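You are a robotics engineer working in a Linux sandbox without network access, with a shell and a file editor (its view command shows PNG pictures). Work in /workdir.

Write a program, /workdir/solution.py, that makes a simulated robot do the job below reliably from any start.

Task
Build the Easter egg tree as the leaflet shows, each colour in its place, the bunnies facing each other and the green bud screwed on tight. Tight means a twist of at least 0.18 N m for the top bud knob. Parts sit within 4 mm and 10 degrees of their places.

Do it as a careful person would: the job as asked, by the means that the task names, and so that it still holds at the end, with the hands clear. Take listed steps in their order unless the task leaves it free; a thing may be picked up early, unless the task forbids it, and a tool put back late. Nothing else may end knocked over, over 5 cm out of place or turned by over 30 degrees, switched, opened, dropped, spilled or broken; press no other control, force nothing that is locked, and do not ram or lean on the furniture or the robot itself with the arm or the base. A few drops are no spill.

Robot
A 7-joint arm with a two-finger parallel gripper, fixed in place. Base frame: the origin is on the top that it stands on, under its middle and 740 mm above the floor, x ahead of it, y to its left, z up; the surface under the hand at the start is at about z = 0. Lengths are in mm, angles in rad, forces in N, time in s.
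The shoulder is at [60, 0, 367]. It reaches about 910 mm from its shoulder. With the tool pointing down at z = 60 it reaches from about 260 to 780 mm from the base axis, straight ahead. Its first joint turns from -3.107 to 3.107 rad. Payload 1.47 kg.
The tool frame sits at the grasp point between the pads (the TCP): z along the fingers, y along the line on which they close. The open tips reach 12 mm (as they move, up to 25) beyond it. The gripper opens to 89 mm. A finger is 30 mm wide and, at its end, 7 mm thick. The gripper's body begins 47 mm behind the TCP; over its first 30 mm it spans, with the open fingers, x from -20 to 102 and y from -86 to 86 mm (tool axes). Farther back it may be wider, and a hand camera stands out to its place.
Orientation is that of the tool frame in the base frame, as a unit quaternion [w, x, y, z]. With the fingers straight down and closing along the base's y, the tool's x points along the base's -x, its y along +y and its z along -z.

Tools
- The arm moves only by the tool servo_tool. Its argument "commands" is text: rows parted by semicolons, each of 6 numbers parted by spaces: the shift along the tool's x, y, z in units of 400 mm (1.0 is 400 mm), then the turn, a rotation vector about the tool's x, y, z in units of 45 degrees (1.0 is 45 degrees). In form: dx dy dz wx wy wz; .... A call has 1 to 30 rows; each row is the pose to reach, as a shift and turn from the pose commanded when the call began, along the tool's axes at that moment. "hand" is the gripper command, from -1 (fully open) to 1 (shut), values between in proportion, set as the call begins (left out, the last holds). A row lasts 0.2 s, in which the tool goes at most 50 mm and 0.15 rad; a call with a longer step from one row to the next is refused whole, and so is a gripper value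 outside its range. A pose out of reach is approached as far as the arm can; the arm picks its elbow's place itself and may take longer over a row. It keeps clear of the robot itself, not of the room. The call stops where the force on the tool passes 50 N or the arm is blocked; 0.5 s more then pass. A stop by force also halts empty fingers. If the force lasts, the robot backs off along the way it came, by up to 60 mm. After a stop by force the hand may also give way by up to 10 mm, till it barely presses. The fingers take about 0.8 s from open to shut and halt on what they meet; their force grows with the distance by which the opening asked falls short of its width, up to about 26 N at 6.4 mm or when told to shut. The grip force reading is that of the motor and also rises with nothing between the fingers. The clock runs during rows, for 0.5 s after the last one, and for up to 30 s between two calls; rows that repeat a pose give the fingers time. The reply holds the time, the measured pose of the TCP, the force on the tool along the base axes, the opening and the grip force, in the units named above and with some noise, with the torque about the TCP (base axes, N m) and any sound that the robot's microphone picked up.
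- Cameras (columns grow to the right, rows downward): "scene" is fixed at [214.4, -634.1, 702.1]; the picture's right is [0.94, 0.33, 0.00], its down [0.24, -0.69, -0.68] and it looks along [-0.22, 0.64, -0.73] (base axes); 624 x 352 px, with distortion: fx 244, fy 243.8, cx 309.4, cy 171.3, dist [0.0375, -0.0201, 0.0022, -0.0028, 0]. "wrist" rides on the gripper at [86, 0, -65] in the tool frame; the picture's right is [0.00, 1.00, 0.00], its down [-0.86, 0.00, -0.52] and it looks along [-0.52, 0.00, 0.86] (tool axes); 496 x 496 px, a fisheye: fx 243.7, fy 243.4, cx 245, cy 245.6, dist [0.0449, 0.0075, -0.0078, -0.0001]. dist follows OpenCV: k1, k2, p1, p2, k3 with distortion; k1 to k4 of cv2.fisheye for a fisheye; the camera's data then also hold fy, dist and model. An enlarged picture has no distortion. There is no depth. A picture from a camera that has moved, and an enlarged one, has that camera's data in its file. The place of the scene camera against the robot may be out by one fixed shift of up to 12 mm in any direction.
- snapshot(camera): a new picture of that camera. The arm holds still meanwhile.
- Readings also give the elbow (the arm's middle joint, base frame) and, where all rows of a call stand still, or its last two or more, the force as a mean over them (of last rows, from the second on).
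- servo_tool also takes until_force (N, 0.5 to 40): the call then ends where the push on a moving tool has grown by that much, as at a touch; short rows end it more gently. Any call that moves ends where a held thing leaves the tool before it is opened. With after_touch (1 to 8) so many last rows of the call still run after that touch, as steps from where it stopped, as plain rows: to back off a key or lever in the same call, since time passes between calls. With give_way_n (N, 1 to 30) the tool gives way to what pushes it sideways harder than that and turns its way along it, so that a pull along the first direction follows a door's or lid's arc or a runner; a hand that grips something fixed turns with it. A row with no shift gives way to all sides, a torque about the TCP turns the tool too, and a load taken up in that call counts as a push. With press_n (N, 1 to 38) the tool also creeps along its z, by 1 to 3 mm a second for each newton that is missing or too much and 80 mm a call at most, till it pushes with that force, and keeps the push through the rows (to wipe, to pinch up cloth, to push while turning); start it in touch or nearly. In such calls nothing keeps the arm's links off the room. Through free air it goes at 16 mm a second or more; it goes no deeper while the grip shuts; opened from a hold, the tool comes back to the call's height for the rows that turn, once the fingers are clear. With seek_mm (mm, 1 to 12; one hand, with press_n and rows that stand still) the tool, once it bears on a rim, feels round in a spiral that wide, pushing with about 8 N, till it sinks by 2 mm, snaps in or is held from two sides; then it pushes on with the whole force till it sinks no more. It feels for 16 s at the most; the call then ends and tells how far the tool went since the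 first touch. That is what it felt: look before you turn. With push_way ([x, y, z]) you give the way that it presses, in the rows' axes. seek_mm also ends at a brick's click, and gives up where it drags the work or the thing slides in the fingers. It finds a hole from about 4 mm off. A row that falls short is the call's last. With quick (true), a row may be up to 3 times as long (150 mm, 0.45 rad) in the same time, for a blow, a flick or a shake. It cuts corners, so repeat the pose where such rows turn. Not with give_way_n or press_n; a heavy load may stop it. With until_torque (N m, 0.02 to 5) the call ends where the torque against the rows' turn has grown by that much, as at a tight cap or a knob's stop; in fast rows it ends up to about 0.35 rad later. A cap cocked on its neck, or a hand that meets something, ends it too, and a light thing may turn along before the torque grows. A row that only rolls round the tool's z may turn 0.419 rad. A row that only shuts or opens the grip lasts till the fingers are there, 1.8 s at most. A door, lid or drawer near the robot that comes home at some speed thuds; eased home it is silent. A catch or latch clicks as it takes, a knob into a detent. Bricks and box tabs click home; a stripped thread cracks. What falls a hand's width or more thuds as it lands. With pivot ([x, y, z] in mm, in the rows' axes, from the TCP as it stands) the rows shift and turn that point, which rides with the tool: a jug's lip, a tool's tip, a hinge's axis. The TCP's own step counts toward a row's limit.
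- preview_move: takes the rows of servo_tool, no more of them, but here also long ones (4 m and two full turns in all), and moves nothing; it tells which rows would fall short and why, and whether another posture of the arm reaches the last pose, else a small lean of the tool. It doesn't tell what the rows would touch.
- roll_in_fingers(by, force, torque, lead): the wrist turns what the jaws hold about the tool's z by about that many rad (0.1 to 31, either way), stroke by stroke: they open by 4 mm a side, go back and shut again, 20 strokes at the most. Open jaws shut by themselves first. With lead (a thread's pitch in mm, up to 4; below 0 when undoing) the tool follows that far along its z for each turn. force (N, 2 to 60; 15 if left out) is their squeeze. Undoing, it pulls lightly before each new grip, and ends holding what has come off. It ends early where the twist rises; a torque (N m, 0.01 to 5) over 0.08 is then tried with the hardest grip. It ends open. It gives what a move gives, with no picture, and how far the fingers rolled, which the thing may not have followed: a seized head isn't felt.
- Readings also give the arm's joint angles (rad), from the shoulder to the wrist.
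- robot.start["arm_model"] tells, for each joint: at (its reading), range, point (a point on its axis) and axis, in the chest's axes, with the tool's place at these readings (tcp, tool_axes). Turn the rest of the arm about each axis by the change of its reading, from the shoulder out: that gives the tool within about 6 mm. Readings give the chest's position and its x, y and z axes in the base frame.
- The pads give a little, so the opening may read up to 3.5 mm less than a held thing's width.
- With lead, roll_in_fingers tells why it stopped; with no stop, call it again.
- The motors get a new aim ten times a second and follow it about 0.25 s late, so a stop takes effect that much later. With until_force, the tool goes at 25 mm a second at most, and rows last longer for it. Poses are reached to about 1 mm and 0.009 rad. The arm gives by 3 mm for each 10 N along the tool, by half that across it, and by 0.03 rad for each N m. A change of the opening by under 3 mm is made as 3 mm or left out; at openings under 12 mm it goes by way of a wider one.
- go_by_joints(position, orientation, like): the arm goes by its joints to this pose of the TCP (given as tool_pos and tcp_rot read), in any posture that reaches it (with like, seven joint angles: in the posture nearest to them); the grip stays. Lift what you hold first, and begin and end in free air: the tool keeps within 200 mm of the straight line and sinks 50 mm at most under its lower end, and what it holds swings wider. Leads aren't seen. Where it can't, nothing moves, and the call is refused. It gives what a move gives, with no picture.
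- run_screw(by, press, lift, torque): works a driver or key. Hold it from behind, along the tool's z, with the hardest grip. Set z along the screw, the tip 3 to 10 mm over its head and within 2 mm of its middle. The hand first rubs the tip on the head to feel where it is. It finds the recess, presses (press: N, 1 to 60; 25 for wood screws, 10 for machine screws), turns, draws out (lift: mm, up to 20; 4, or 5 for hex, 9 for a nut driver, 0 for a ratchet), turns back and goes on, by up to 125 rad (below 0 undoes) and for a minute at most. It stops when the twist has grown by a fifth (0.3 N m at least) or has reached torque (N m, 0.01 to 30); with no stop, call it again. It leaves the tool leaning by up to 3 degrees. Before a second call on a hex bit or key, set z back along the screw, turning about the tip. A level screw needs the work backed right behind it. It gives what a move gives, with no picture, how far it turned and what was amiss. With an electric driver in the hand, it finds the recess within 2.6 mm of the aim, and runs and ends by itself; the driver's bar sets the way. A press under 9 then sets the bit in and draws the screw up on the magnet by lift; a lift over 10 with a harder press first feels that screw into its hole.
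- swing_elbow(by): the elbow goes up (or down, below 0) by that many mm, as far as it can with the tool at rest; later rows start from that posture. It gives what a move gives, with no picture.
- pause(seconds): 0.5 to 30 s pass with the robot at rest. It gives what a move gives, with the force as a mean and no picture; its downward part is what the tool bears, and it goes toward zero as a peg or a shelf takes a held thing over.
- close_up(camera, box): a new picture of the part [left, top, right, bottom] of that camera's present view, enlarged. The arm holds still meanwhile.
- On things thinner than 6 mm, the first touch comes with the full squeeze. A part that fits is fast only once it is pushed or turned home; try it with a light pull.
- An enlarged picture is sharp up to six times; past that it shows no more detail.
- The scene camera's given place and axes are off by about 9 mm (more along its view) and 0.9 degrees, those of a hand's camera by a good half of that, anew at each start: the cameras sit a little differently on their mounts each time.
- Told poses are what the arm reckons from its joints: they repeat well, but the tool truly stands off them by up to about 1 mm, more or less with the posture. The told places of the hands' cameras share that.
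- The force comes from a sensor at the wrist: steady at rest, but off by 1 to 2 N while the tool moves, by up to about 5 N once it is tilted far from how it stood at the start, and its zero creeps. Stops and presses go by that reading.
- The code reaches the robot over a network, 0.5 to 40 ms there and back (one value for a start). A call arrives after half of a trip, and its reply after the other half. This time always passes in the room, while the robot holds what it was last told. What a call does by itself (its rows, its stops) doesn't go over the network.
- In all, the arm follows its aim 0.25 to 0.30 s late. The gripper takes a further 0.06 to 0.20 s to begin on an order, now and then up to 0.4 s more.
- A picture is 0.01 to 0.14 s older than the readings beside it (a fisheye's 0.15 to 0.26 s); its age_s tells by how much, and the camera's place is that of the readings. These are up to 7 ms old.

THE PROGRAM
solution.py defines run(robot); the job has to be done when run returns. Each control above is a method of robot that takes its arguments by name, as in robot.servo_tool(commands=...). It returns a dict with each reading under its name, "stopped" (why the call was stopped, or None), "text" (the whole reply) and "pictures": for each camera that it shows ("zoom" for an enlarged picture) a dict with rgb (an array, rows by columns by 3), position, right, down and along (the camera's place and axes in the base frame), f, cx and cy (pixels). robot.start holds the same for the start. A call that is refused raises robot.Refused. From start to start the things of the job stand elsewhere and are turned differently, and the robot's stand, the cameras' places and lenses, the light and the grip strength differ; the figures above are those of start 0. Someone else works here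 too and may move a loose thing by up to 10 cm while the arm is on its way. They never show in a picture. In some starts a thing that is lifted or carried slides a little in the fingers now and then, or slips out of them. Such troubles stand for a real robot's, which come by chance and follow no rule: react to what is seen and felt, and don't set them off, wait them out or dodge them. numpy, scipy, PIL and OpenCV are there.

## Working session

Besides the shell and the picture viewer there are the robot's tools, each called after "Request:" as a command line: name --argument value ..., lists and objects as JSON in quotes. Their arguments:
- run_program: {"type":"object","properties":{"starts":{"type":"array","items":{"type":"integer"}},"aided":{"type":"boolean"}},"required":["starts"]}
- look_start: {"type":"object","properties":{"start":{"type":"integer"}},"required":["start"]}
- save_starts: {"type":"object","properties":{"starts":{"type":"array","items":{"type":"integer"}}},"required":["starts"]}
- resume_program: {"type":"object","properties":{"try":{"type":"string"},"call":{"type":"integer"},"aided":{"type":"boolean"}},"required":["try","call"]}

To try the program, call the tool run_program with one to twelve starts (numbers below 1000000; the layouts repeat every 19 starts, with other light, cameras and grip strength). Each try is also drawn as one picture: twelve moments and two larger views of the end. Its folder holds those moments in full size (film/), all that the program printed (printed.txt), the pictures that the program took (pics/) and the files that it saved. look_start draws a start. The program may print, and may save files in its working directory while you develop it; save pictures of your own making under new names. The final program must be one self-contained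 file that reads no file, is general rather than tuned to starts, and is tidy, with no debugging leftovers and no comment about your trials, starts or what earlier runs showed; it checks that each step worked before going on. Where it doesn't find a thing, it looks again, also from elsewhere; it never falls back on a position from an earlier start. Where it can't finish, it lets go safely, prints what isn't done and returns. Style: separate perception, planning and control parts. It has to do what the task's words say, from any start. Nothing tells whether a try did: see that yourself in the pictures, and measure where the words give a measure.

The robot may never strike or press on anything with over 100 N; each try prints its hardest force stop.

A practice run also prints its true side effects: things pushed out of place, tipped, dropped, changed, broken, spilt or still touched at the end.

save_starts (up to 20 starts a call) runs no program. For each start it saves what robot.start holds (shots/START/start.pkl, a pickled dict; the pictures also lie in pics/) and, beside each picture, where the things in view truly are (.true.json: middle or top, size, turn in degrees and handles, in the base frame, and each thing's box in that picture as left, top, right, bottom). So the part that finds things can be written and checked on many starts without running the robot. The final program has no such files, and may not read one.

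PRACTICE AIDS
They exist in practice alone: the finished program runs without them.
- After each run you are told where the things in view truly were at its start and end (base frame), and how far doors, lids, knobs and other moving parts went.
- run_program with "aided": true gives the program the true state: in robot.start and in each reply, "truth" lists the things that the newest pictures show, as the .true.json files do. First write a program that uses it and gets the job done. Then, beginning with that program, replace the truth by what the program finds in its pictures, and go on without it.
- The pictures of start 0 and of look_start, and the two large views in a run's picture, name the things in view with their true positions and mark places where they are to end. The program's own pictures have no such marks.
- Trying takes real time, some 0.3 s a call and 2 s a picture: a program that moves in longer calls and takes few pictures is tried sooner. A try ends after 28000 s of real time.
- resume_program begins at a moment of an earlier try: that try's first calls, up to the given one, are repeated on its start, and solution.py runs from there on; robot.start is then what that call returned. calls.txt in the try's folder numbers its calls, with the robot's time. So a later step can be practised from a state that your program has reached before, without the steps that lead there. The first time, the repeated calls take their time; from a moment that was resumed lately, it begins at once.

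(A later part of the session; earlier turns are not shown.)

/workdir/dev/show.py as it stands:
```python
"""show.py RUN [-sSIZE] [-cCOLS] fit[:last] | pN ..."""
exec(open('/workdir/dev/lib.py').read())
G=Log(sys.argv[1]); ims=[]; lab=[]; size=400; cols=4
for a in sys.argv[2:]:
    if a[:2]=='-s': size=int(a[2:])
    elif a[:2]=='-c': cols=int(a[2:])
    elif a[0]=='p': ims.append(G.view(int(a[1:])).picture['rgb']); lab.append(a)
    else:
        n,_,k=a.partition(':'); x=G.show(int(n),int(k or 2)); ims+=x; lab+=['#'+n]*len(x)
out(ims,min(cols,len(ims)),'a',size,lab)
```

Request:
run_program --starts '[9,12,17,8,13,16]'

```text
start 9: the program ran to its end; ended at 1515 s after 955 calls; force stops 0; side effects: none; picture: runs/050_start9/film.png
truly, at the start (base frame, mm): tree stand middle [278.0, 195.0, 97.0], turned -123.0 degrees; short trunk sleeve middle [41.0, 406.0, 11.0], turned -108.0 degrees; long branch middle [408.0, 503.0, 12.0], turned 91.0 degrees; painted egg middle [361.0, -100.0, 21.0], turned 77.0 degrees; painted egg middle [140.0, -261.0, 21.0], turned 96.0 degrees; painted egg middle [424.0, -118.0, 21.0], turned 109.0 degrees; painted egg middle [176.0, -170.0, 21.0], turned 64.0 degrees; long trunk sleeve middle [81.0, 499.0, 25.0], turned 128.0 degrees; medium branch middle [265.0, 525.0, 12.0], turned 6.0 degrees; painted egg middle [201.0, -17.0, 21.0], turned -26.0 degrees; painted egg middle [419.0, -220.0, 21.0], turned -99.0 degrees; long trunk sleeve middle [160.0, 391.0, 25.0], turned -84.0 degrees; short branch middle [221.0, 653.0, 12.0], turned 112.0 degrees; painted egg middle [252.0, -143.0, 21.0], turned 66.0 degrees; painted egg middle [416.0, -24.0, 21.0], turned -94.0 degrees; wooden bunny middle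 [294.0, -45.0, 38.0], turned -108.0 degrees
truly, at the end (base frame, mm): tree stand middle [279.0, 195.0, 97.0], turned -123.0 degrees; long branch middle [295.0, 185.0, 56.0], turned -122.0 degrees; painted egg middle [327.0, 236.0, 78.0], turned 164.0 degrees; painted egg middle [263.0, 134.0, 78.0], turned 44.0 degrees; painted egg middle [353.0, 276.0, 78.0], turned 166.0 degrees; painted egg middle [238.0, 93.0, 78.0], turned -149.0 degrees; long trunk sleeve middle [296.0, 185.0, 82.0], turned -100.0 degrees; medium branch middle [295.0, 185.0, 118.0], turned -33.0 degrees; painted egg middle [354.0, 146.0, 140.0], turned -74.0 degrees; painted egg middle [237.0, 223.0, 140.0], turned 66.0 degrees; long trunk sleeve middle [296.0, 184.0, 144.0], turned -86.0 degrees; short branch middle [296.0, 185.0, 180.0], turned 57.0 degrees; painted egg middle [265.0, 138.0, 201.0], turned 18.0 degrees; painted egg middle [326.0, 231.0, 201.0], turned -52.0 degrees; wooden bunny middle [299.0, 290.0, 53.0], turned -123.0 degrees; potted wooden tulip middle [273.0, 250.0, 46.0], turned 26.0 degrees
The tree is built and the bud is tight.
954 calls 275 pics 908s (robot 541s)

start 12: the program ran to its end; ended at 1569 s after 1026 calls; force stops 0; side effects: none; picture: runs/050_start12/film.png
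truly, at the start (base frame, mm): tree stand middle [249.0, 41.0, 97.0], turned 87.0 degrees; short trunk sleeve middle [397.0, 385.0, 11.0], turned -147.0 degrees; long branch middle [79.0, 302.0, 12.0], turned -54.0 degrees; painted egg middle [392.0, 67.0, 21.0], turned 47.0 degrees; painted egg middle [125.0, -263.0, 21.0], turned -115.0 degrees; painted egg middle [353.0, -201.0, 21.0], turned 123.0 degrees; painted egg middle [65.0, -374.0, 21.0], turned 129.0 degrees; long trunk sleeve middle [409.0, 179.0, 25.0], turned -39.0 degrees; medium branch middle [198.0, 486.0, 12.0], turned -88.0 degrees; painted egg middle [274.0, -397.0, 21.0], turned -32.0 degrees; painted egg middle [186.0, -351.0, 21.0], turned 25.0 degrees; long trunk sleeve middle [304.0, 374.0, 25.0], turned -85.0 degrees; short branch middle [291.0, 300.0, 12.0], turned 19.0 degrees; painted egg middle [387.0, -444.0, 21.0], turned 68.0 degrees; painted egg middle [382.0, -379.0, 21.0], turned 156.0 degrees; wooden bunny middle [275.0, -175.0, 38.0], turned -110.0 degrees
truly, at the end (base frame, mm): tree stand middle [292.0, 41.0, 97.0], turned 87.0 degrees; short trunk sleeve middle [273.0, 43.0, 34.0], turned 0.0 degrees; long branch middle [272.0, 42.0, 56.0], turned -94.0 degrees; painted egg middle [276.0, 102.0, 78.0], turned 164.0 degrees; painted egg middle [269.0, -17.0, 78.0], turned -119.0 degrees; painted egg middle [279.0, 150.0, 78.0], turned -106.0 degrees; painted egg middle [265.0, -66.0, 78.0], turned 141.0 degrees; long trunk sleeve middle [271.0, 42.0, 144.0], turned -97.0 degrees; medium branch middle [272.0, 43.0, 118.0], turned 176.0 degrees; painted egg middle [342.0, 38.0, 140.0], turned 10.0 degrees; painted egg middle [203.0, 48.0, 139.0], turned 96.0 degrees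; long trunk sleeve middle [273.0, 42.0, 82.0], turned 64.0 degrees; short branch middle [272.0, 43.0, 180.0], turned 86.0 degrees; painted egg middle [276.0, 98.0, 201.0], turned 111.0 degrees; painted egg middle [269.0, -13.0, 201.0], turned 122.0 degrees; wooden bunny middle [321.0, -50.0, 53.0], turned 87.0 degrees
Setback: the purple egg is not where it was.
The tree is built and the bud is tight.
1026 calls 302 pics 913s (robot 542s)

start 17: the program ran to its end; ended at 1518 s after 954 calls; force stops 0; side effects: none; picture: runs/050_start17/film.png
truly, at the start (base frame, mm): tree stand middle [229.0, 123.0, 97.0], turned -90.0 degrees; short trunk sleeve middle [270.0, 530.0, 11.0], turned 71.0 degrees; long branch middle [319.0, 331.0, 12.0], turned 4.0 degrees; painted egg middle [444.0, -176.0, 21.0], turned 103.0 degrees; painted egg middle [503.0, -15.0, 21.0], turned 87.0 degrees; painted egg middle [223.0, -94.0, 21.0], turned -104.0 degrees; painted egg middle [338.0, -231.0, 21.0], turned 50.0 degrees; long trunk sleeve middle [326.0, 507.0, 25.0], turned 30.0 degrees; medium branch middle [227.0, 602.0, 12.0], turned -163.0 degrees; painted egg middle [447.0, -15.0, 21.0], turned 170.0 degrees; painted egg middle [306.0, -161.0, 21.0], turned 12.0 degrees; long trunk sleeve middle [427.0, 412.0, 25.0], turned -24.0 degrees; short branch middle [300.0, 413.0, 12.0], turned -13.0 degrees; painted egg middle [416.0, -297.0, 21.0], turned -140.0 degrees; painted egg middle [157.0, -374.0, 21.0], turned 25.0 degrees; wooden bunny middle [352.0, -1.0, 38.0], turned -65.0 degrees
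truly, at the end (base frame, mm): tree stand middle [261.0, 156.0, 97.0], turned -90.0 degrees; short trunk sleeve middle [281.0, 156.0, 34.0], turned -138.0 degrees; long branch middle [281.0, 156.0, 56.0], turned 90.0 degrees; painted egg middle [281.0, 216.0, 78.0], turned -167.0 degrees; painted egg middle [281.0, 96.0, 78.0], turned -17.0 degrees; painted egg middle [281.0, 49.0, 78.0], turned -135.0 degrees; painted egg middle [281.0, 264.0, 78.0], turned 169.0 degrees; long trunk sleeve middle [282.0, 156.0, 82.0], turned 0.0 degrees; medium branch middle [281.0, 156.0, 118.0], turned 179.0 degrees; painted egg middle [211.0, 157.0, 140.0], turned -69.0 degrees; painted egg middle [350.0, 155.0, 140.0], turned 26.0 degrees; long trunk sleeve middle [280.0, 156.0, 144.0], turned -72.0 degrees; short branch middle [281.0, 156.0, 180.0], turned 89.0 degrees; painted egg middle [282.0, 212.0, 201.0], turned -6.0 degrees; painted egg middle [281.0, 100.0, 201.0], turned -7.0 degrees; wooden bunny middle [227.0, 247.0, 53.0], turned -90.0 degrees
The tree is built and the bud is tight.
953 calls 264 pics 883s (robot 547s)

start 8: the program ran to its end; ended at 2260 s after 1663 calls; force stops 0; side effects: none; picture: runs/050_start8/film.png
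truly, at the start (base frame, mm): tree stand middle [257.0, 323.0, 97.0], turned -90.0 degrees; short trunk sleeve middle [131.0, 621.0, 11.0], turned 82.0 degrees; long branch middle [247.0, 549.0, 12.0], turned -2.0 degrees; painted egg middle [338.0, -39.0, 21.0], turned -2.0 degrees; painted egg middle [349.0, -181.0, 21.0], turned 81.0 degrees; painted egg middle [283.0, -31.0, 21.0], turned 151.0 degrees; painted egg middle [299.0, 48.0, 21.0], turned 27.0 degrees; long trunk sleeve middle [352.0, 628.0, 25.0], turned -77.0 degrees; medium branch middle [142.0, 767.0, 12.0], turned -89.0 degrees; painted egg middle [191.0, 126.0, 21.0], turned -137.0 degrees; painted egg middle [399.0, 256.0, 21.0], turned -59.0 degrees; long trunk sleeve middle [448.0, 584.0, 25.0], turned -17.0 degrees; short branch middle [380.0, 377.0, 12.0], turned -90.0 degrees; painted egg middle [457.0, 44.0, 21.0], turned -152.0 degrees; painted egg middle [222.0, -70.0, 21.0], turned 38.0 degrees; wooden bunny middle [405.0, 82.0, 38.0], turned -86.0 degrees
truly, at the end (base frame, mm): tree stand middle [257.0, 323.0, 97.0], turned -90.0 degrees; short trunk sleeve middle [278.0, 323.0, 34.0], turned -172.0 degrees; long branch middle [278.0, 323.0, 56.0], turned 89.0 degrees; painted egg middle [277.0, 264.0, 78.0], turned -62.0 degrees; painted egg middle [278.0, 383.0, 78.0], turned -173.0 degrees; painted egg middle [277.0, 216.0, 78.0], turned 91.0 degrees; painted egg middle [279.0, 431.0, 78.0], turned 116.0 degrees; long trunk sleeve middle [277.0, 324.0, 144.0], turned -56.0 degrees; medium branch middle [277.0, 324.0, 118.0], turned 179.0 degrees; painted egg middle [347.0, 323.0, 139.0], turned -122.0 degrees; painted egg middle [208.0, 324.0, 140.0], turned 31.0 degrees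; long trunk sleeve middle [277.0, 324.0, 82.0], turned 164.0 degrees; short branch middle [277.0, 323.0, 180.0], turned -91.0 degrees; painted egg middle [279.0, 379.0, 201.0], turned -77.0 degrees; painted egg middle [277.0, 268.0, 201.0], turned 8.0 degrees; wooden bunny middle [223.0, 414.0, 53.0], turned -90.0 degrees
Setback: not seen at their places: tulip.
Setback: not seen at their places: tulip.
Setback: not seen at their places: tulip.
Setback: not seen at their places: tulip.
Setback: not seen at their places: tulip.
Setback: not seen at their places: tulip.
Setback: not seen at their places: tulip.
Setback: not seen at their places: tulip.
Not done: tulip
1663 calls 536 pics 1332s (robot 737s)

start 13: the program ran to its end; ended at 1534 s after 974 calls; force stops 0; side effects: none; picture: runs/050_start13/film.png
truly, at the start (base frame, mm): tree stand middle [264.0, -55.0, 97.0], turned -95.0 degrees; short trunk sleeve middle [444.0, 157.0, 11.0], turned 78.0 degrees; long branch middle [281.0, 128.0, 12.0], turned 2.0 degrees; painted egg middle [121.0, -239.0, 21.0], turned 156.0 degrees; painted egg middle [490.0, -181.0, 21.0], turned 69.0 degrees; painted egg middle [228.0, -495.0, 21.0], turned 89.0 degrees; painted egg middle [382.0, -552.0, 21.0], turned -41.0 degrees; long trunk sleeve middle [402.0, 298.0, 25.0], turned 42.0 degrees; medium branch middle [320.0, 312.0, 12.0], turned -81.0 degrees; painted egg middle [222.0, -438.0, 21.0], turned 66.0 degrees; painted egg middle [600.0, -267.0, 21.0], turned -23.0 degrees; long trunk sleeve middle [74.0, 238.0, 25.0], turned -154.0 degrees; short branch middle [175.0, 337.0, 12.0], turned -163.0 degrees; painted egg middle [399.0, -229.0, 21.0], turned -160.0 degrees;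 painted egg middle [130.0, -446.0, 21.0], turned -64.0 degrees; wooden bunny middle [341.0, -274.0, 38.0], turned -116.0 degrees
truly, at the end (base frame, mm): tree stand middle [265.0, -55.0, 97.0], turned -95.0 degrees; long branch middle [285.0, -57.0, 56.0], turned -95.0 degrees; painted egg middle [280.0, -116.0, 78.0], turned 135.0 degrees; painted egg middle [290.0, 3.0, 78.0], turned 168.0 degrees; painted egg middle [275.0, -164.0, 78.0], turned 53.0 degrees; painted egg middle [294.0, 52.0, 78.0], turned -77.0 degrees; long trunk sleeve middle [285.0, -57.0, 82.0], turned 172.0 degrees; medium branch middle [284.0, -57.0, 118.0], turned 175.0 degrees; painted egg middle [215.0, -51.0, 140.0], turned 136.0 degrees; painted egg middle [353.0, -63.0, 140.0], turned 43.0 degrees; long trunk sleeve middle [285.0, -57.0, 144.0], turned 125.0 degrees; short branch middle [284.0, -57.0, 180.0], turned 85.0 degrees; painted egg middle [280.0, -113.0, 201.0], turned 150.0 degrees; painted egg middle [290.0, -2.0, 201.0], turned 111.0 degrees; wooden bunny middle [238.0, 38.0, 53.0], turned -95.0 degrees; potted wooden tulip middle [235.0, -9.0, 46.0], turned 44.0 degrees
Setback: the yellow egg is not where it was.
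The tree is built and the bud is tight.
974 calls 292 pics 899s (robot 519s)

start 16: the program ran to its end; ended at 1670 s after 1688 calls; force stops 0; side effects: none; picture: runs/050_start16/film.png
truly, at the start (base frame, mm): tree stand middle [250.0, -102.0, 97.0], turned -108.0 degrees; short trunk sleeve middle [207.0, 408.0, 11.0], turned 122.0 degrees; long branch middle [406.0, -62.0, 12.0], turned 77.0 degrees; painted egg middle [621.0, -260.0, 21.0], turned 63.0 degrees; painted egg middle [167.0, -412.0, 21.0], turned 80.0 degrees; painted egg middle [116.0, -150.0, 21.0], turned -82.0 degrees; painted egg middle [99.0, -492.0, 21.0], turned 8.0 degrees; long trunk sleeve middle [401.0, 144.0, 25.0], turned 173.0 degrees; medium branch middle [68.0, 279.0, 12.0], turned -89.0 degrees; painted egg middle [297.0, -570.0, 21.0], turned -113.0 degrees; painted egg middle [471.0, -228.0, 21.0], turned 172.0 degrees; long trunk sleeve middle [156.0, 182.0, 25.0], turned 107.0 degrees; short branch middle [238.0, 110.0, 12.0], turned -165.0 degrees; painted egg middle [355.0, -414.0, 21.0], turned 165.0 degrees; painted egg middle [174.0, -307.0, 21.0], turned 65.0 degrees; wooden bunny middle [309.0, -348.0, 38.0], turned -106.0 degrees
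truly, at the end (base frame, mm): tree stand middle [250.0, -102.0, 97.0], turned -108.0 degrees; long branch middle [269.0, -108.0, 57.0], turned -108.0 degrees; painted egg middle [251.0, -164.0, 81.0], turned 58.0 degrees; painted egg middle [288.0, -50.0, 75.0], turned -133.0 degrees; painted egg middle [302.0, -4.0, 72.0], turned 126.0 degrees; long trunk sleeve middle [401.0, 144.0, 25.0], turned 173.0 degrees; medium branch middle [68.0, 279.0, 12.0], turned -89.0 degrees; painted egg middle [297.0, -570.0, 21.0], turned -113.0 degrees; painted egg middle [471.0, -228.0, 21.0], turned 172.0 degrees; long trunk sleeve middle [156.0, 182.0, 25.0], turned 107.0 degrees; short branch middle [238.0, 110.0, 12.0], turned -165.0 degrees; painted egg middle [355.0, -414.0, 21.0], turned 165.0 degrees; painted egg middle [174.0, -307.0, 21.0], turned 65.0 degrees; wooden bunny middle [245.0, -5.0, 53.0], turned -108.0 degrees; potted wooden tulip middle [204.0, -132.0, 46.0], turned 14.0 degrees; wooden bunny middle [190.0, -177.0, 53.0], turned 72.0 degrees
Setback: the pink egg is not where it was.
Setback: no blue egg can be brought to its place.
Setback: no blue egg can be brought to its place.
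Setback: no blue egg can be brought to its place.
Setback: no blue egg can be brought to its place.
Setback: no blue egg can be brought to its place.
Setback: no blue egg can be brought to its place.
Setback: no blue egg can be brought to its place.
Setback: no blue egg can be brought to its place.
Not done: blue egg, long sleeve, medium branch, yellow egg, yellow egg, long sleeve, short branch, bud, purple egg, purple egg, tightening the bud
1687 calls 509 pics 1437s (robot 568s)
```

```bash
cd /workdir; dev/n 050_start8 | head -40; dev/n 050_start16 | head -20; for s in 9 12 17 13; do dev/n 050_start$s; done
```

```text
== 050_start8
[97] LOOKED mount [ 0.8 -2.6  3.  -0.2 -0.   0.5] found 19 of 19 ['bud']
[156] SLID tulip 1.3 mm 5.5 deg s0.77
[188] SLID white bunny 0.3 mm 0.4 deg s0.64
[255] plan short sleeve  c17.7 hold (0, 0, 15) [ 84 614  27 -24  63] [ 55 392  49 110  63] !
[319] SLID long branch 2.1 mm 2.2 deg s0.75
[502]  #213 track_stand stand [ 0.6 -2.9  0.5 -0.  -0.  -0. ] s0.93 !
[513] feel 7 True [279.5 321.2 166.3] [ 0.9  1.3 -0.2] !
[515] feel 9 True [279.9 321.2 157.2] [0.5 1.1 0.6] !
[516] feel 11 False [279.7 321.3 108.2] [ 2.5  0.  10.1] !
[552] SLID medium branch 1.6 mm 2.5 deg s0.84
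[552]  #226 track_stand stand [-0.7  2.4 -0.2  0.1  0.2 -0.2] s0.89 !
[669] feel 7 True [276.6 322.7 161. ] [ 0.1 -0.4  0.5] !
[730] CUT 11 of 14 [ 1.1  1.3  0.1  0.9  0.2  0.6 -0.5] !
[739] PUT DOWN bud
[749] ODD ['out of reach, approached as far as the arm can: row 5 (row 5: the arm is stretched; short by 5.0 mm and 0.052 rad)']
[780] PUT DOWN bud
[811] roll_in_fingers None [276.5 323.6 214.8] 18.85 .
[812] roll_in_fingers None [276.7 323.9 211.2] 15.882 .
[813] roll_in_fingers the twist at the wrist rose to the torque asked for [276.9 323.7 210.6] 3.176 .
[814] roll_in_fingers the twist at the wrist rose to the torque asked for [276.9 323.6 210.6] 0.279 .
[827] twist 0.275 grip 28.6
[866] feel 7 True [277.5 382.7 210.7] [0.3 0.5 0.1] !
[933]  #367 sits tulip [-0.2  0.5  4.3 -1.9 -3.6  0. ] s0.92 !
[933] DOUBTS ['tulip']
[933] TROUBLE in inspect not seen at their places: tulip
[976] LOOKED mount [ 0.8 -2.6  3.  -0.2 -0.   0.5] found 0 of 0 []
[1005]  #414 sits tulip [ 0.1  0.7  5.1 -2.5 -3.1  0. ] s0.91 !
[1005] DOUBTS ['tulip']
[1005] TROUBLE in inspect not seen at their places: tulip
[1085] LOOKED mount [ 0.8 -2.6  3.  -0.2 -0.   0.5] found 0 of 0 []
[1114]  #461 sits tulip [-0.   0.4  4.6 -1.9 -3.4 -0. ] s0.90 !
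[1114] DOUBTS ['tulip']
[1114] TROUBLE in inspect not seen at their places: tulip
[1193] LOOKED mount [ 0.8 -2.6  3.  -0.2 -0.   0.5] found 0 of 0 []
[1222]  #508 sits tulip [-0.2  0.5  4.2 -1.9 -3.6  0. ] s0.89 !
[1222] DOUBTS ['tulip']
[1222] TROUBLE in inspect not seen at their places: tulip
[1305] LOOKED mount [ 0.8 -2.6  3.  -0.2 -0.   0.5] found 0 of 0 []
[1333]  #555 sits tulip [-0.3  0.5  4.1 -1.9 -4.   0. ] s0.92 !
== 050_start16
[72] CUT 12 of 14 [-0.5 -1.7 -0.   2.9 -0.   1.4  0. ] !
[102] LOOKED mount [-2.9  1.7  1.   0.4 -0.3  0.1] found 19 of 19 ['bud']
[261] plan short sleeve  c12.4 hold (0, 0, 15) [ 69 437  26 111  63] [ -25  239   49 -113   63] !
[266] CUT 2 of 4 [ 3.  -1.  -2.3  1.9  0.2  1.1 -2.3] !
[285] CUT 7 of 14 [ 3.1 -0.7 -2.4  2.3  1.8 -1.6 -0.1] !
[287] CUT 2 of 9 [ 3.  -0.8 -2.6  2.   2.1 -1.7 -0.2] !
[289] CUT 0 of 7 [ 3.  -0.8 -2.7  1.9  2.3 -1.7 -0.2] !
[294] TROUBLE in command a move was refused: it found no way there; nothing moved
[320]  #111 sits short sleeve [ 0.   0.3 -3.3  1.3 -5.4  0. ] s0.84 !
[348]  #118 track_stand stand [-2.   0.8 -1.6  0.1  0.1 -0.4] s0.87 !
[360] feel 7 True [ 256.9 -142.2   74.1] [-0.1  0.1  0. ] !
[410]  #143 locate pink egg [-0. -0. -0. -0.  0. -0.] s0.00 !
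[410] TROUBLE in take the pink egg is not where it was
[465]  #151 sits brown bunny [0.9 0.4 0.1 0.4 0.1 0.4] s0.70 !
[465] LOOKED mount [-2.9  1.7  1.   0.4 -0.3  0.1] found 12 of 12 ['bud']
[534]  #228 sits blue egg [ 0.9  1.   2.5 -0.6  0.  -0. ] s1.00 !
[593] TROUBLE in build no blue egg can be brought to its place
[649]  #233 sits tulip [ 0.2 -0.3  3.3  0.4  0.4 -0. ] s0.92 !
[649] LOOKED mount [-2.9  1.7  1.   0.4 -0.3  0.1] found 10 of 10 ['bud']
== 050_start9
[98] LOOKED mount [-3.8 -0.7 -5.9  0.4 -0.  -0.4] found 19 of 19 ['bud']
[194] SLID white bunny 2.7 mm 1.1 deg s0.80
[202] feel 7 True [295.4 284.3  64. ] [-0.1 -0.5  1.5] !
[206]  #83 sits white bunny [ 0.8  1.   2.7 -0.2  0.3 -0.1] s0.96 !
[271] PUT DOWN short sleeve
[275] plan short sleeve  c12.4 hold (0, 0, 15) [ -6 491  27  96  63] [ 36 303  49 111  63] !
[322] plan long branch  c15.7 hold (25, 0, 7.5) [  54  591   30 -143  -25] [ 39 321  75  18 -25] !
[520] ODD ["out of reach, approached as far as the arm can: row 3 (row 3: the arm would meet the robot's body; short by 5.0 mm and 0.052 rad)"]
[523] TROUBLE in command a move was refused: it found no way there; nothing moved
[747]  #286 locate bud [ 1.6  5.1 -1.3 -1.7  3.9  2.9] s0.89 !
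[765] PUT DOWN bud
[793] PUT DOWN bud
[824] roll_in_fingers None [295.8 185.1 216.5] 19.373 .
[825] roll_in_fingers None [295.2 184.4 213.7] 15.708 .
[826] roll_in_fingers the twist at the wrist rose to the torque asked for [295.5 184.7 213.2] 2.321 .
[827] roll_in_fingers None [295.7 184.4 212.6] 1.501 .
[840] twist 0.308 grip 28.2
[880] feel 7 True [328.  234.  212.9] [-0.8  0.2  1.1] !
[952]  #359 sits tulip [-0.4  0.4  2.7 -1.2 -0.3 -0. ] s0.95 !
[952]  #360 sits tulip [-0.3  0.5  3.6 -1.4 -1.1  0. ] s0.94 !
== 050_start12
[98] LOOKED mount [ 3.4 -2.3 -5.   0.1 -0.1 -0.1] found 19 of 19 ['bud']
[98] MOVE STAND [44.  0.] 0.0 !
[224] feel 7 True [322.  -44.1  64.2] [ 0.7 -0.3  0.8] !
[298] PUT DOWN short sleeve
[302] plan short sleeve  c12.7 hold (0, 0, 15) [-21 461  27  96  63] [ 14 214  49 -77  63] !
[357]  #115 locate long branch [ 2.6 -3.8 -0.1  0.2  0.2 -0.1] s0.82 !
[374] SLID long branch 2.6 mm 0.1 deg s0.69
[727] feel 7 True [273.7  42.2 160.2] [ 0.1  1.3 -0.3] !
[797] PUT DOWN bud
[829] roll_in_fingers None [272.1  43.  216.1] 19.565 .
[830] roll_in_fingers None [272.4  42.6 213.6] 13.282 .
[831] roll_in_fingers the twist at the wrist rose to the torque asked for [271.8  42.7 212.4] 4.957 .
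[832] roll_in_fingers None [272.5  43.2 212.2] 1.501 .
[845] twist 0.276 grip 27.2
[859]  #307 locate purple egg [0. 0. 0. 0. 0. 0.] s0.00 !
[859] TROUBLE in take the purple egg is not where it was
[913] LOOKED mount [ 3.4 -2.3 -5.   0.1 -0.1 -0.1] found 2 of 2 []
[939] branch short branch [ 1.   0.  -0.1 -0.1 -1.3 -0.6] s0.68 !
[950] feel 7 True [269.6 -13.4 211.5] [-1.3  0.8 -0.2] !
== 050_start17
[99] LOOKED mount [ 0.8 -4.7 12.1 -0.5 -0.4 -0.2] found 19 of 19 ['bud']
[99] MOVE STAND [31.1 31.1] -0.0 !
[228]  #82 sits white bunny [ 0.4  2.2  2.  -0.4  0.1 -0.1] s0.96 !
[277] plan short sleeve  c13.5 hold (0, 0, 15) [ 69 567  27 -69  63] [ 33 275  49 117  63] !
[279] CUT 18 of 20 [ 0.4 -0.5 -0.1  2.3 -0.   1.3 -1.2] !
[280] CUT 6 of 8 [-1.  -0.4  2.   2.7  0.1 -0.3  0.5] !
[297] TROUBLE in command a move was refused: it found no way there; nothing moved
[364] feel 7 True [280.6 179.7  75. ] [0.3 0.7 0.5] !
[437] feel 7 True [280.8  93.6  86.2] [ 0.  -0.8  1.4] !
[549] feel 7 True [280.  160.6 107.5] [0.  0.7 0.4] !
[590] feel 7 False [321.3 156.3 131. ] [-3.5  0.1  3.5] !
[761] PUT DOWN bud
[793] roll_in_fingers None [280.9 156.4 216.2] 19.897 .
[794] roll_in_fingers None [280.8 155.9 213.1] 15.708 .
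[795] roll_in_fingers the twist at the wrist rose to the torque asked for [280.6 156.5 213.7] 2.286 .
[796] roll_in_fingers None [280.9 155.7 213.7] 1.501 .
[809] twist 0.244 grip 24.4
[810] roll_in_fingers None [281.  156.  213.7] 1.501 .
[823] twist 0.208 grip 24.6
[824] roll_in_fingers None [280.5 155.7 213.1] 1.501 .
[837] twist 0.260 grip 24.4
== 050_start13
[70] CUT 12 of 14 [ 0.1 -1.8 -0.1  2.9 -0.3  1.5  0.3] !
[99] LOOKED mount [-4.  -3.7  3.3  0.2  0.2  0.2] found 19 of 19 ['bud']
[258] plan short sleeve  c17.3 hold (0, 0, 15) [ 24 410  26 -69  63] [ -12  235   49 -113   63] !
[289] feel 7 False [289.2 -47.6  49.4] [ 0.8 -2.1  3.2] !
[315] SLID long branch 2.9 mm 0.4 deg s0.80
[325] SLID long branch 0.0 mm 0.0 deg s0.66
[334] feel 7 True [280.1 -91.   74.6] [-1.1 -1.1  0.5] !
[620]  #248 locate yellow egg [ 0.  0.  0.  0.  0. -0.] s0.00 !
[620] TROUBLE in take the yellow egg is not where it was
[675] LOOKED mount [-4.  -3.7  3.3  0.2  0.2  0.2] found 6 of 6 ['bud']
[813] PUT DOWN bud
[846] roll_in_fingers None [284.7 -56.6 218.3] 12.828 .
[847] roll_in_fingers None [284.5 -57.1 214.8] 16.546 .
[848] roll_in_fingers the twist at the wrist rose to the torque asked for [284.6 -57.1 213.2] 8.098 .
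[849] roll_in_fingers the twist at the wrist rose to the torque asked for [284.6 -57.  213.1] 0.297 .
[862] twist 0.254 grip 28.4
[930] branch short branch [-1.2 -0.7 -0.1 -0.3  0.2 -0.1] s0.68 !
[940] branch short branch [-2.  -0.9  0.3 -0.1  1.8 -0.2] s0.53 !
```

View /workdir/runs/050_start8/film.png

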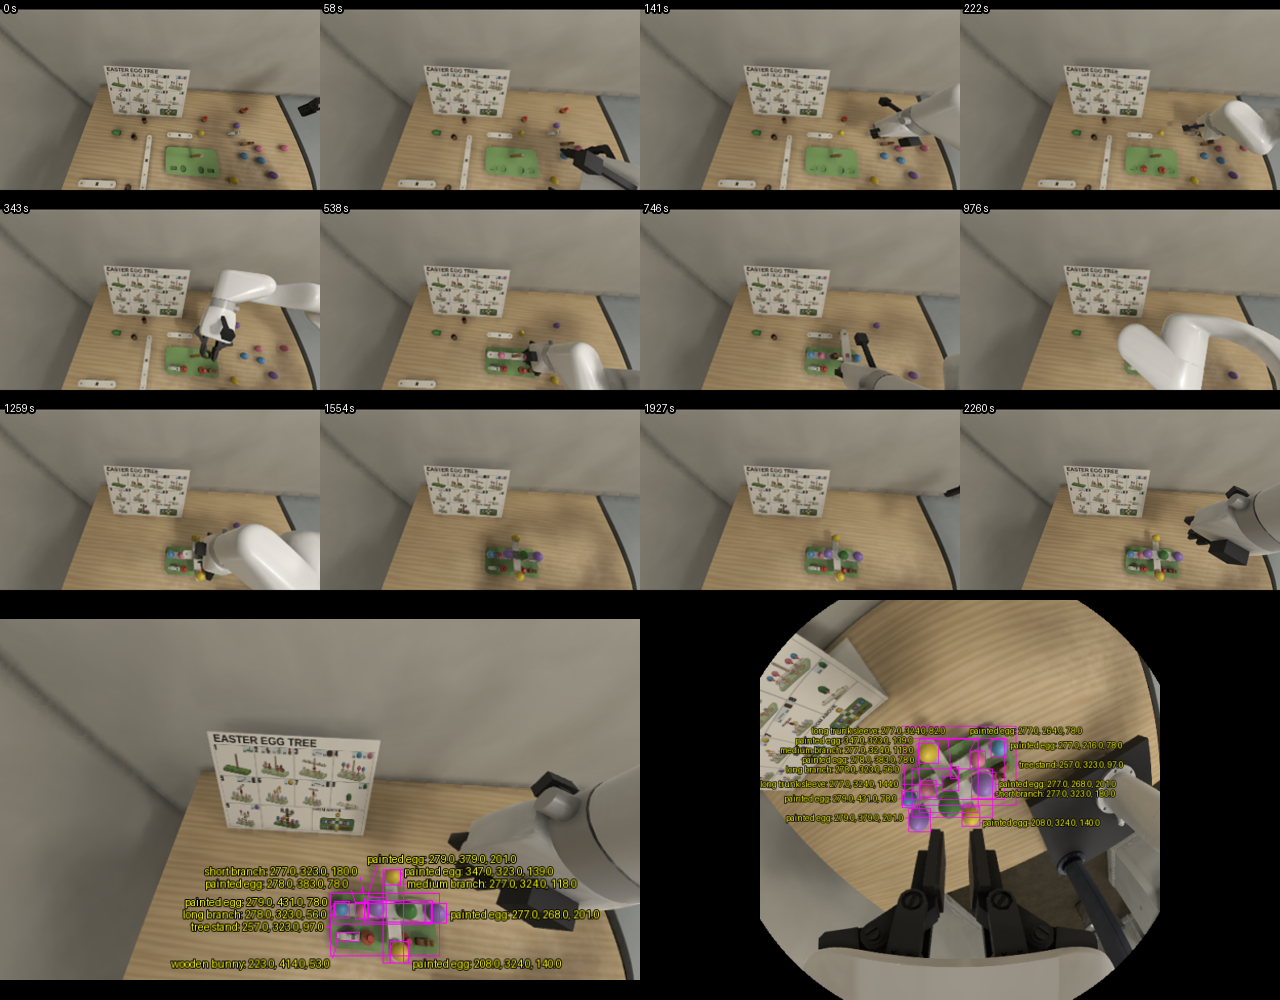

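```bash
cd /workdir; grep -H "twist 0" runs/0*/notes.txt | sed 's#runs/##;s#/notes.txt##' | tr '\n' ';'; echo; grep -n "tulip" runs/050_start8/notes.txt | head -32 | cut -c1-120; python3 dev/show.py 050_start8 -s400 -c4 367:12
```

```text
035_start1:[368] twist 0.353 grip 28.0;036_start2:[778] twist 0.198 grip 28.5;036_start2:[792] twist 0.252 grip 28.2;037_start3:[936] twist 0.262 grip 28.2;037_start4:[863] twist 0.360 grip 28.6;047_start11:[792] twist 0.279 grip 28.1;047_start5:[909] twist 0.314 grip 27.3;049_start10:[894] twist 0.292 grip 28.1;049_start14:[863] twist 0.284 grip 28.7;050_start12:[845] twist 0.276 grip 27.2;050_start13:[862] twist 0.254 grip 28.4;050_start17:[809] twist 0.244 grip 24.4;050_start17:[823] twist 0.208 grip 24.6;050_start17:[837] twist 0.260 grip 24.4;050_start8:[827] twist 0.275 grip 28.6;050_start9:[840] twist 0.308 grip 28.2;
22:[101] plan tulip  c4.7 hold (0, 0, 23.7) [ -2 491  36  17   0] [ 66 401  49 -66   0] 
23:[106]  #61 locate tulip [ 0.1 -0.3 -0.  -0.1  0.1  0. ] s0.88 
24:[112]  #62 locate tulip [-0.1  0.  -0.2 -0.   0.1  0. ] s0.88 
25:[115]  #63 attempt tulip [ 0.1 -0.  -0.3  0.3 -0.1  0. ] s0.89 
26:[115]  #64 attempt tulip [ 0.4 -0.  -0.5  0.3 -0.   0. ] s0.88 
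28:[121]  #65 attempt tulip [-0. -0. -0.  0.  0.  0.] s0.90 
29:[121]  #66 attempt tulip [ 0.6 -0.1 -0.6  0.1  0.5 -0. ] s0.90 
31:[124]  #68 attempt tulip [-0. -0. -0. -0.  0.  0.] s0.92 
32:[124]  #69 attempt tulip [ 0.5 -0.1 -0.5  0.1  0.5 -0. ] s0.93 
36:[133]  #p54 presence tulip 0.89 
37:[133]  #p55 presence tulip 0.90 
38:[133]  #71 sits tulip [-0.3  0.4  0.7 -0.5 -0.   0. ] s0.96 
39:[133] BUILT tulip 
40:[137] plan tulip  c6.3 hold (0, 0, 23.7) [ 29 477  36  16   0] [ 60 323  50  15   0] 
41:[142]  #72 locate tulip [ 0.6  0.3 -0.5 -0.1  0.   0. ] s0.87 
42:[147]  #73 locate tulip [-0.1 -0.2 -0.2 -0.   0.   0. ] s0.90 
43:[150]  #74 attempt tulip [ 0.1 -0.  -0.2 -0.  -0.3  0. ] s0.89 
44:[150]  #75 attempt tulip [ 0.2 -0.  -0.3 -0.1 -0.6  0. ] s0.89 
46:[156]  #76 attempt tulip [ 0.  0.  0. -0. -0.  0.] s0.50 
47:[156]  #77 attempt tulip [ 0.2 -0.2  1.   5.5  0.1 -0.1] s0.87 
48:[156] SLID tulip 1.3 mm 5.5 deg s0.77
50:[159]  #79 attempt tulip [ 0. -0.  0.  0. -0. -0.] s0.87 
51:[159]  #80 attempt tulip [-0.  -0.   0.   0.4  0.  -0.1] s0.88 
56:[170]  #p64 presence tulip 0.87 
57:[170]  #p65 presence tulip 0.87 
58:[170]  #82 sits tulip [ 0.4 -0.2  1.  -0.7 -0.  -0. ] s0.91 
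59:[170] BUILT tulip 
560:[933]  #p255 presence tulip 0.86 
561:[933]  #p256 presence tulip 0.96 
562:[933]  #p259 presence tulip 0.99 
563:[933]  #p260 presence tulip 0.99 
564:[933]  #p261 presence tulip 0.94 
```

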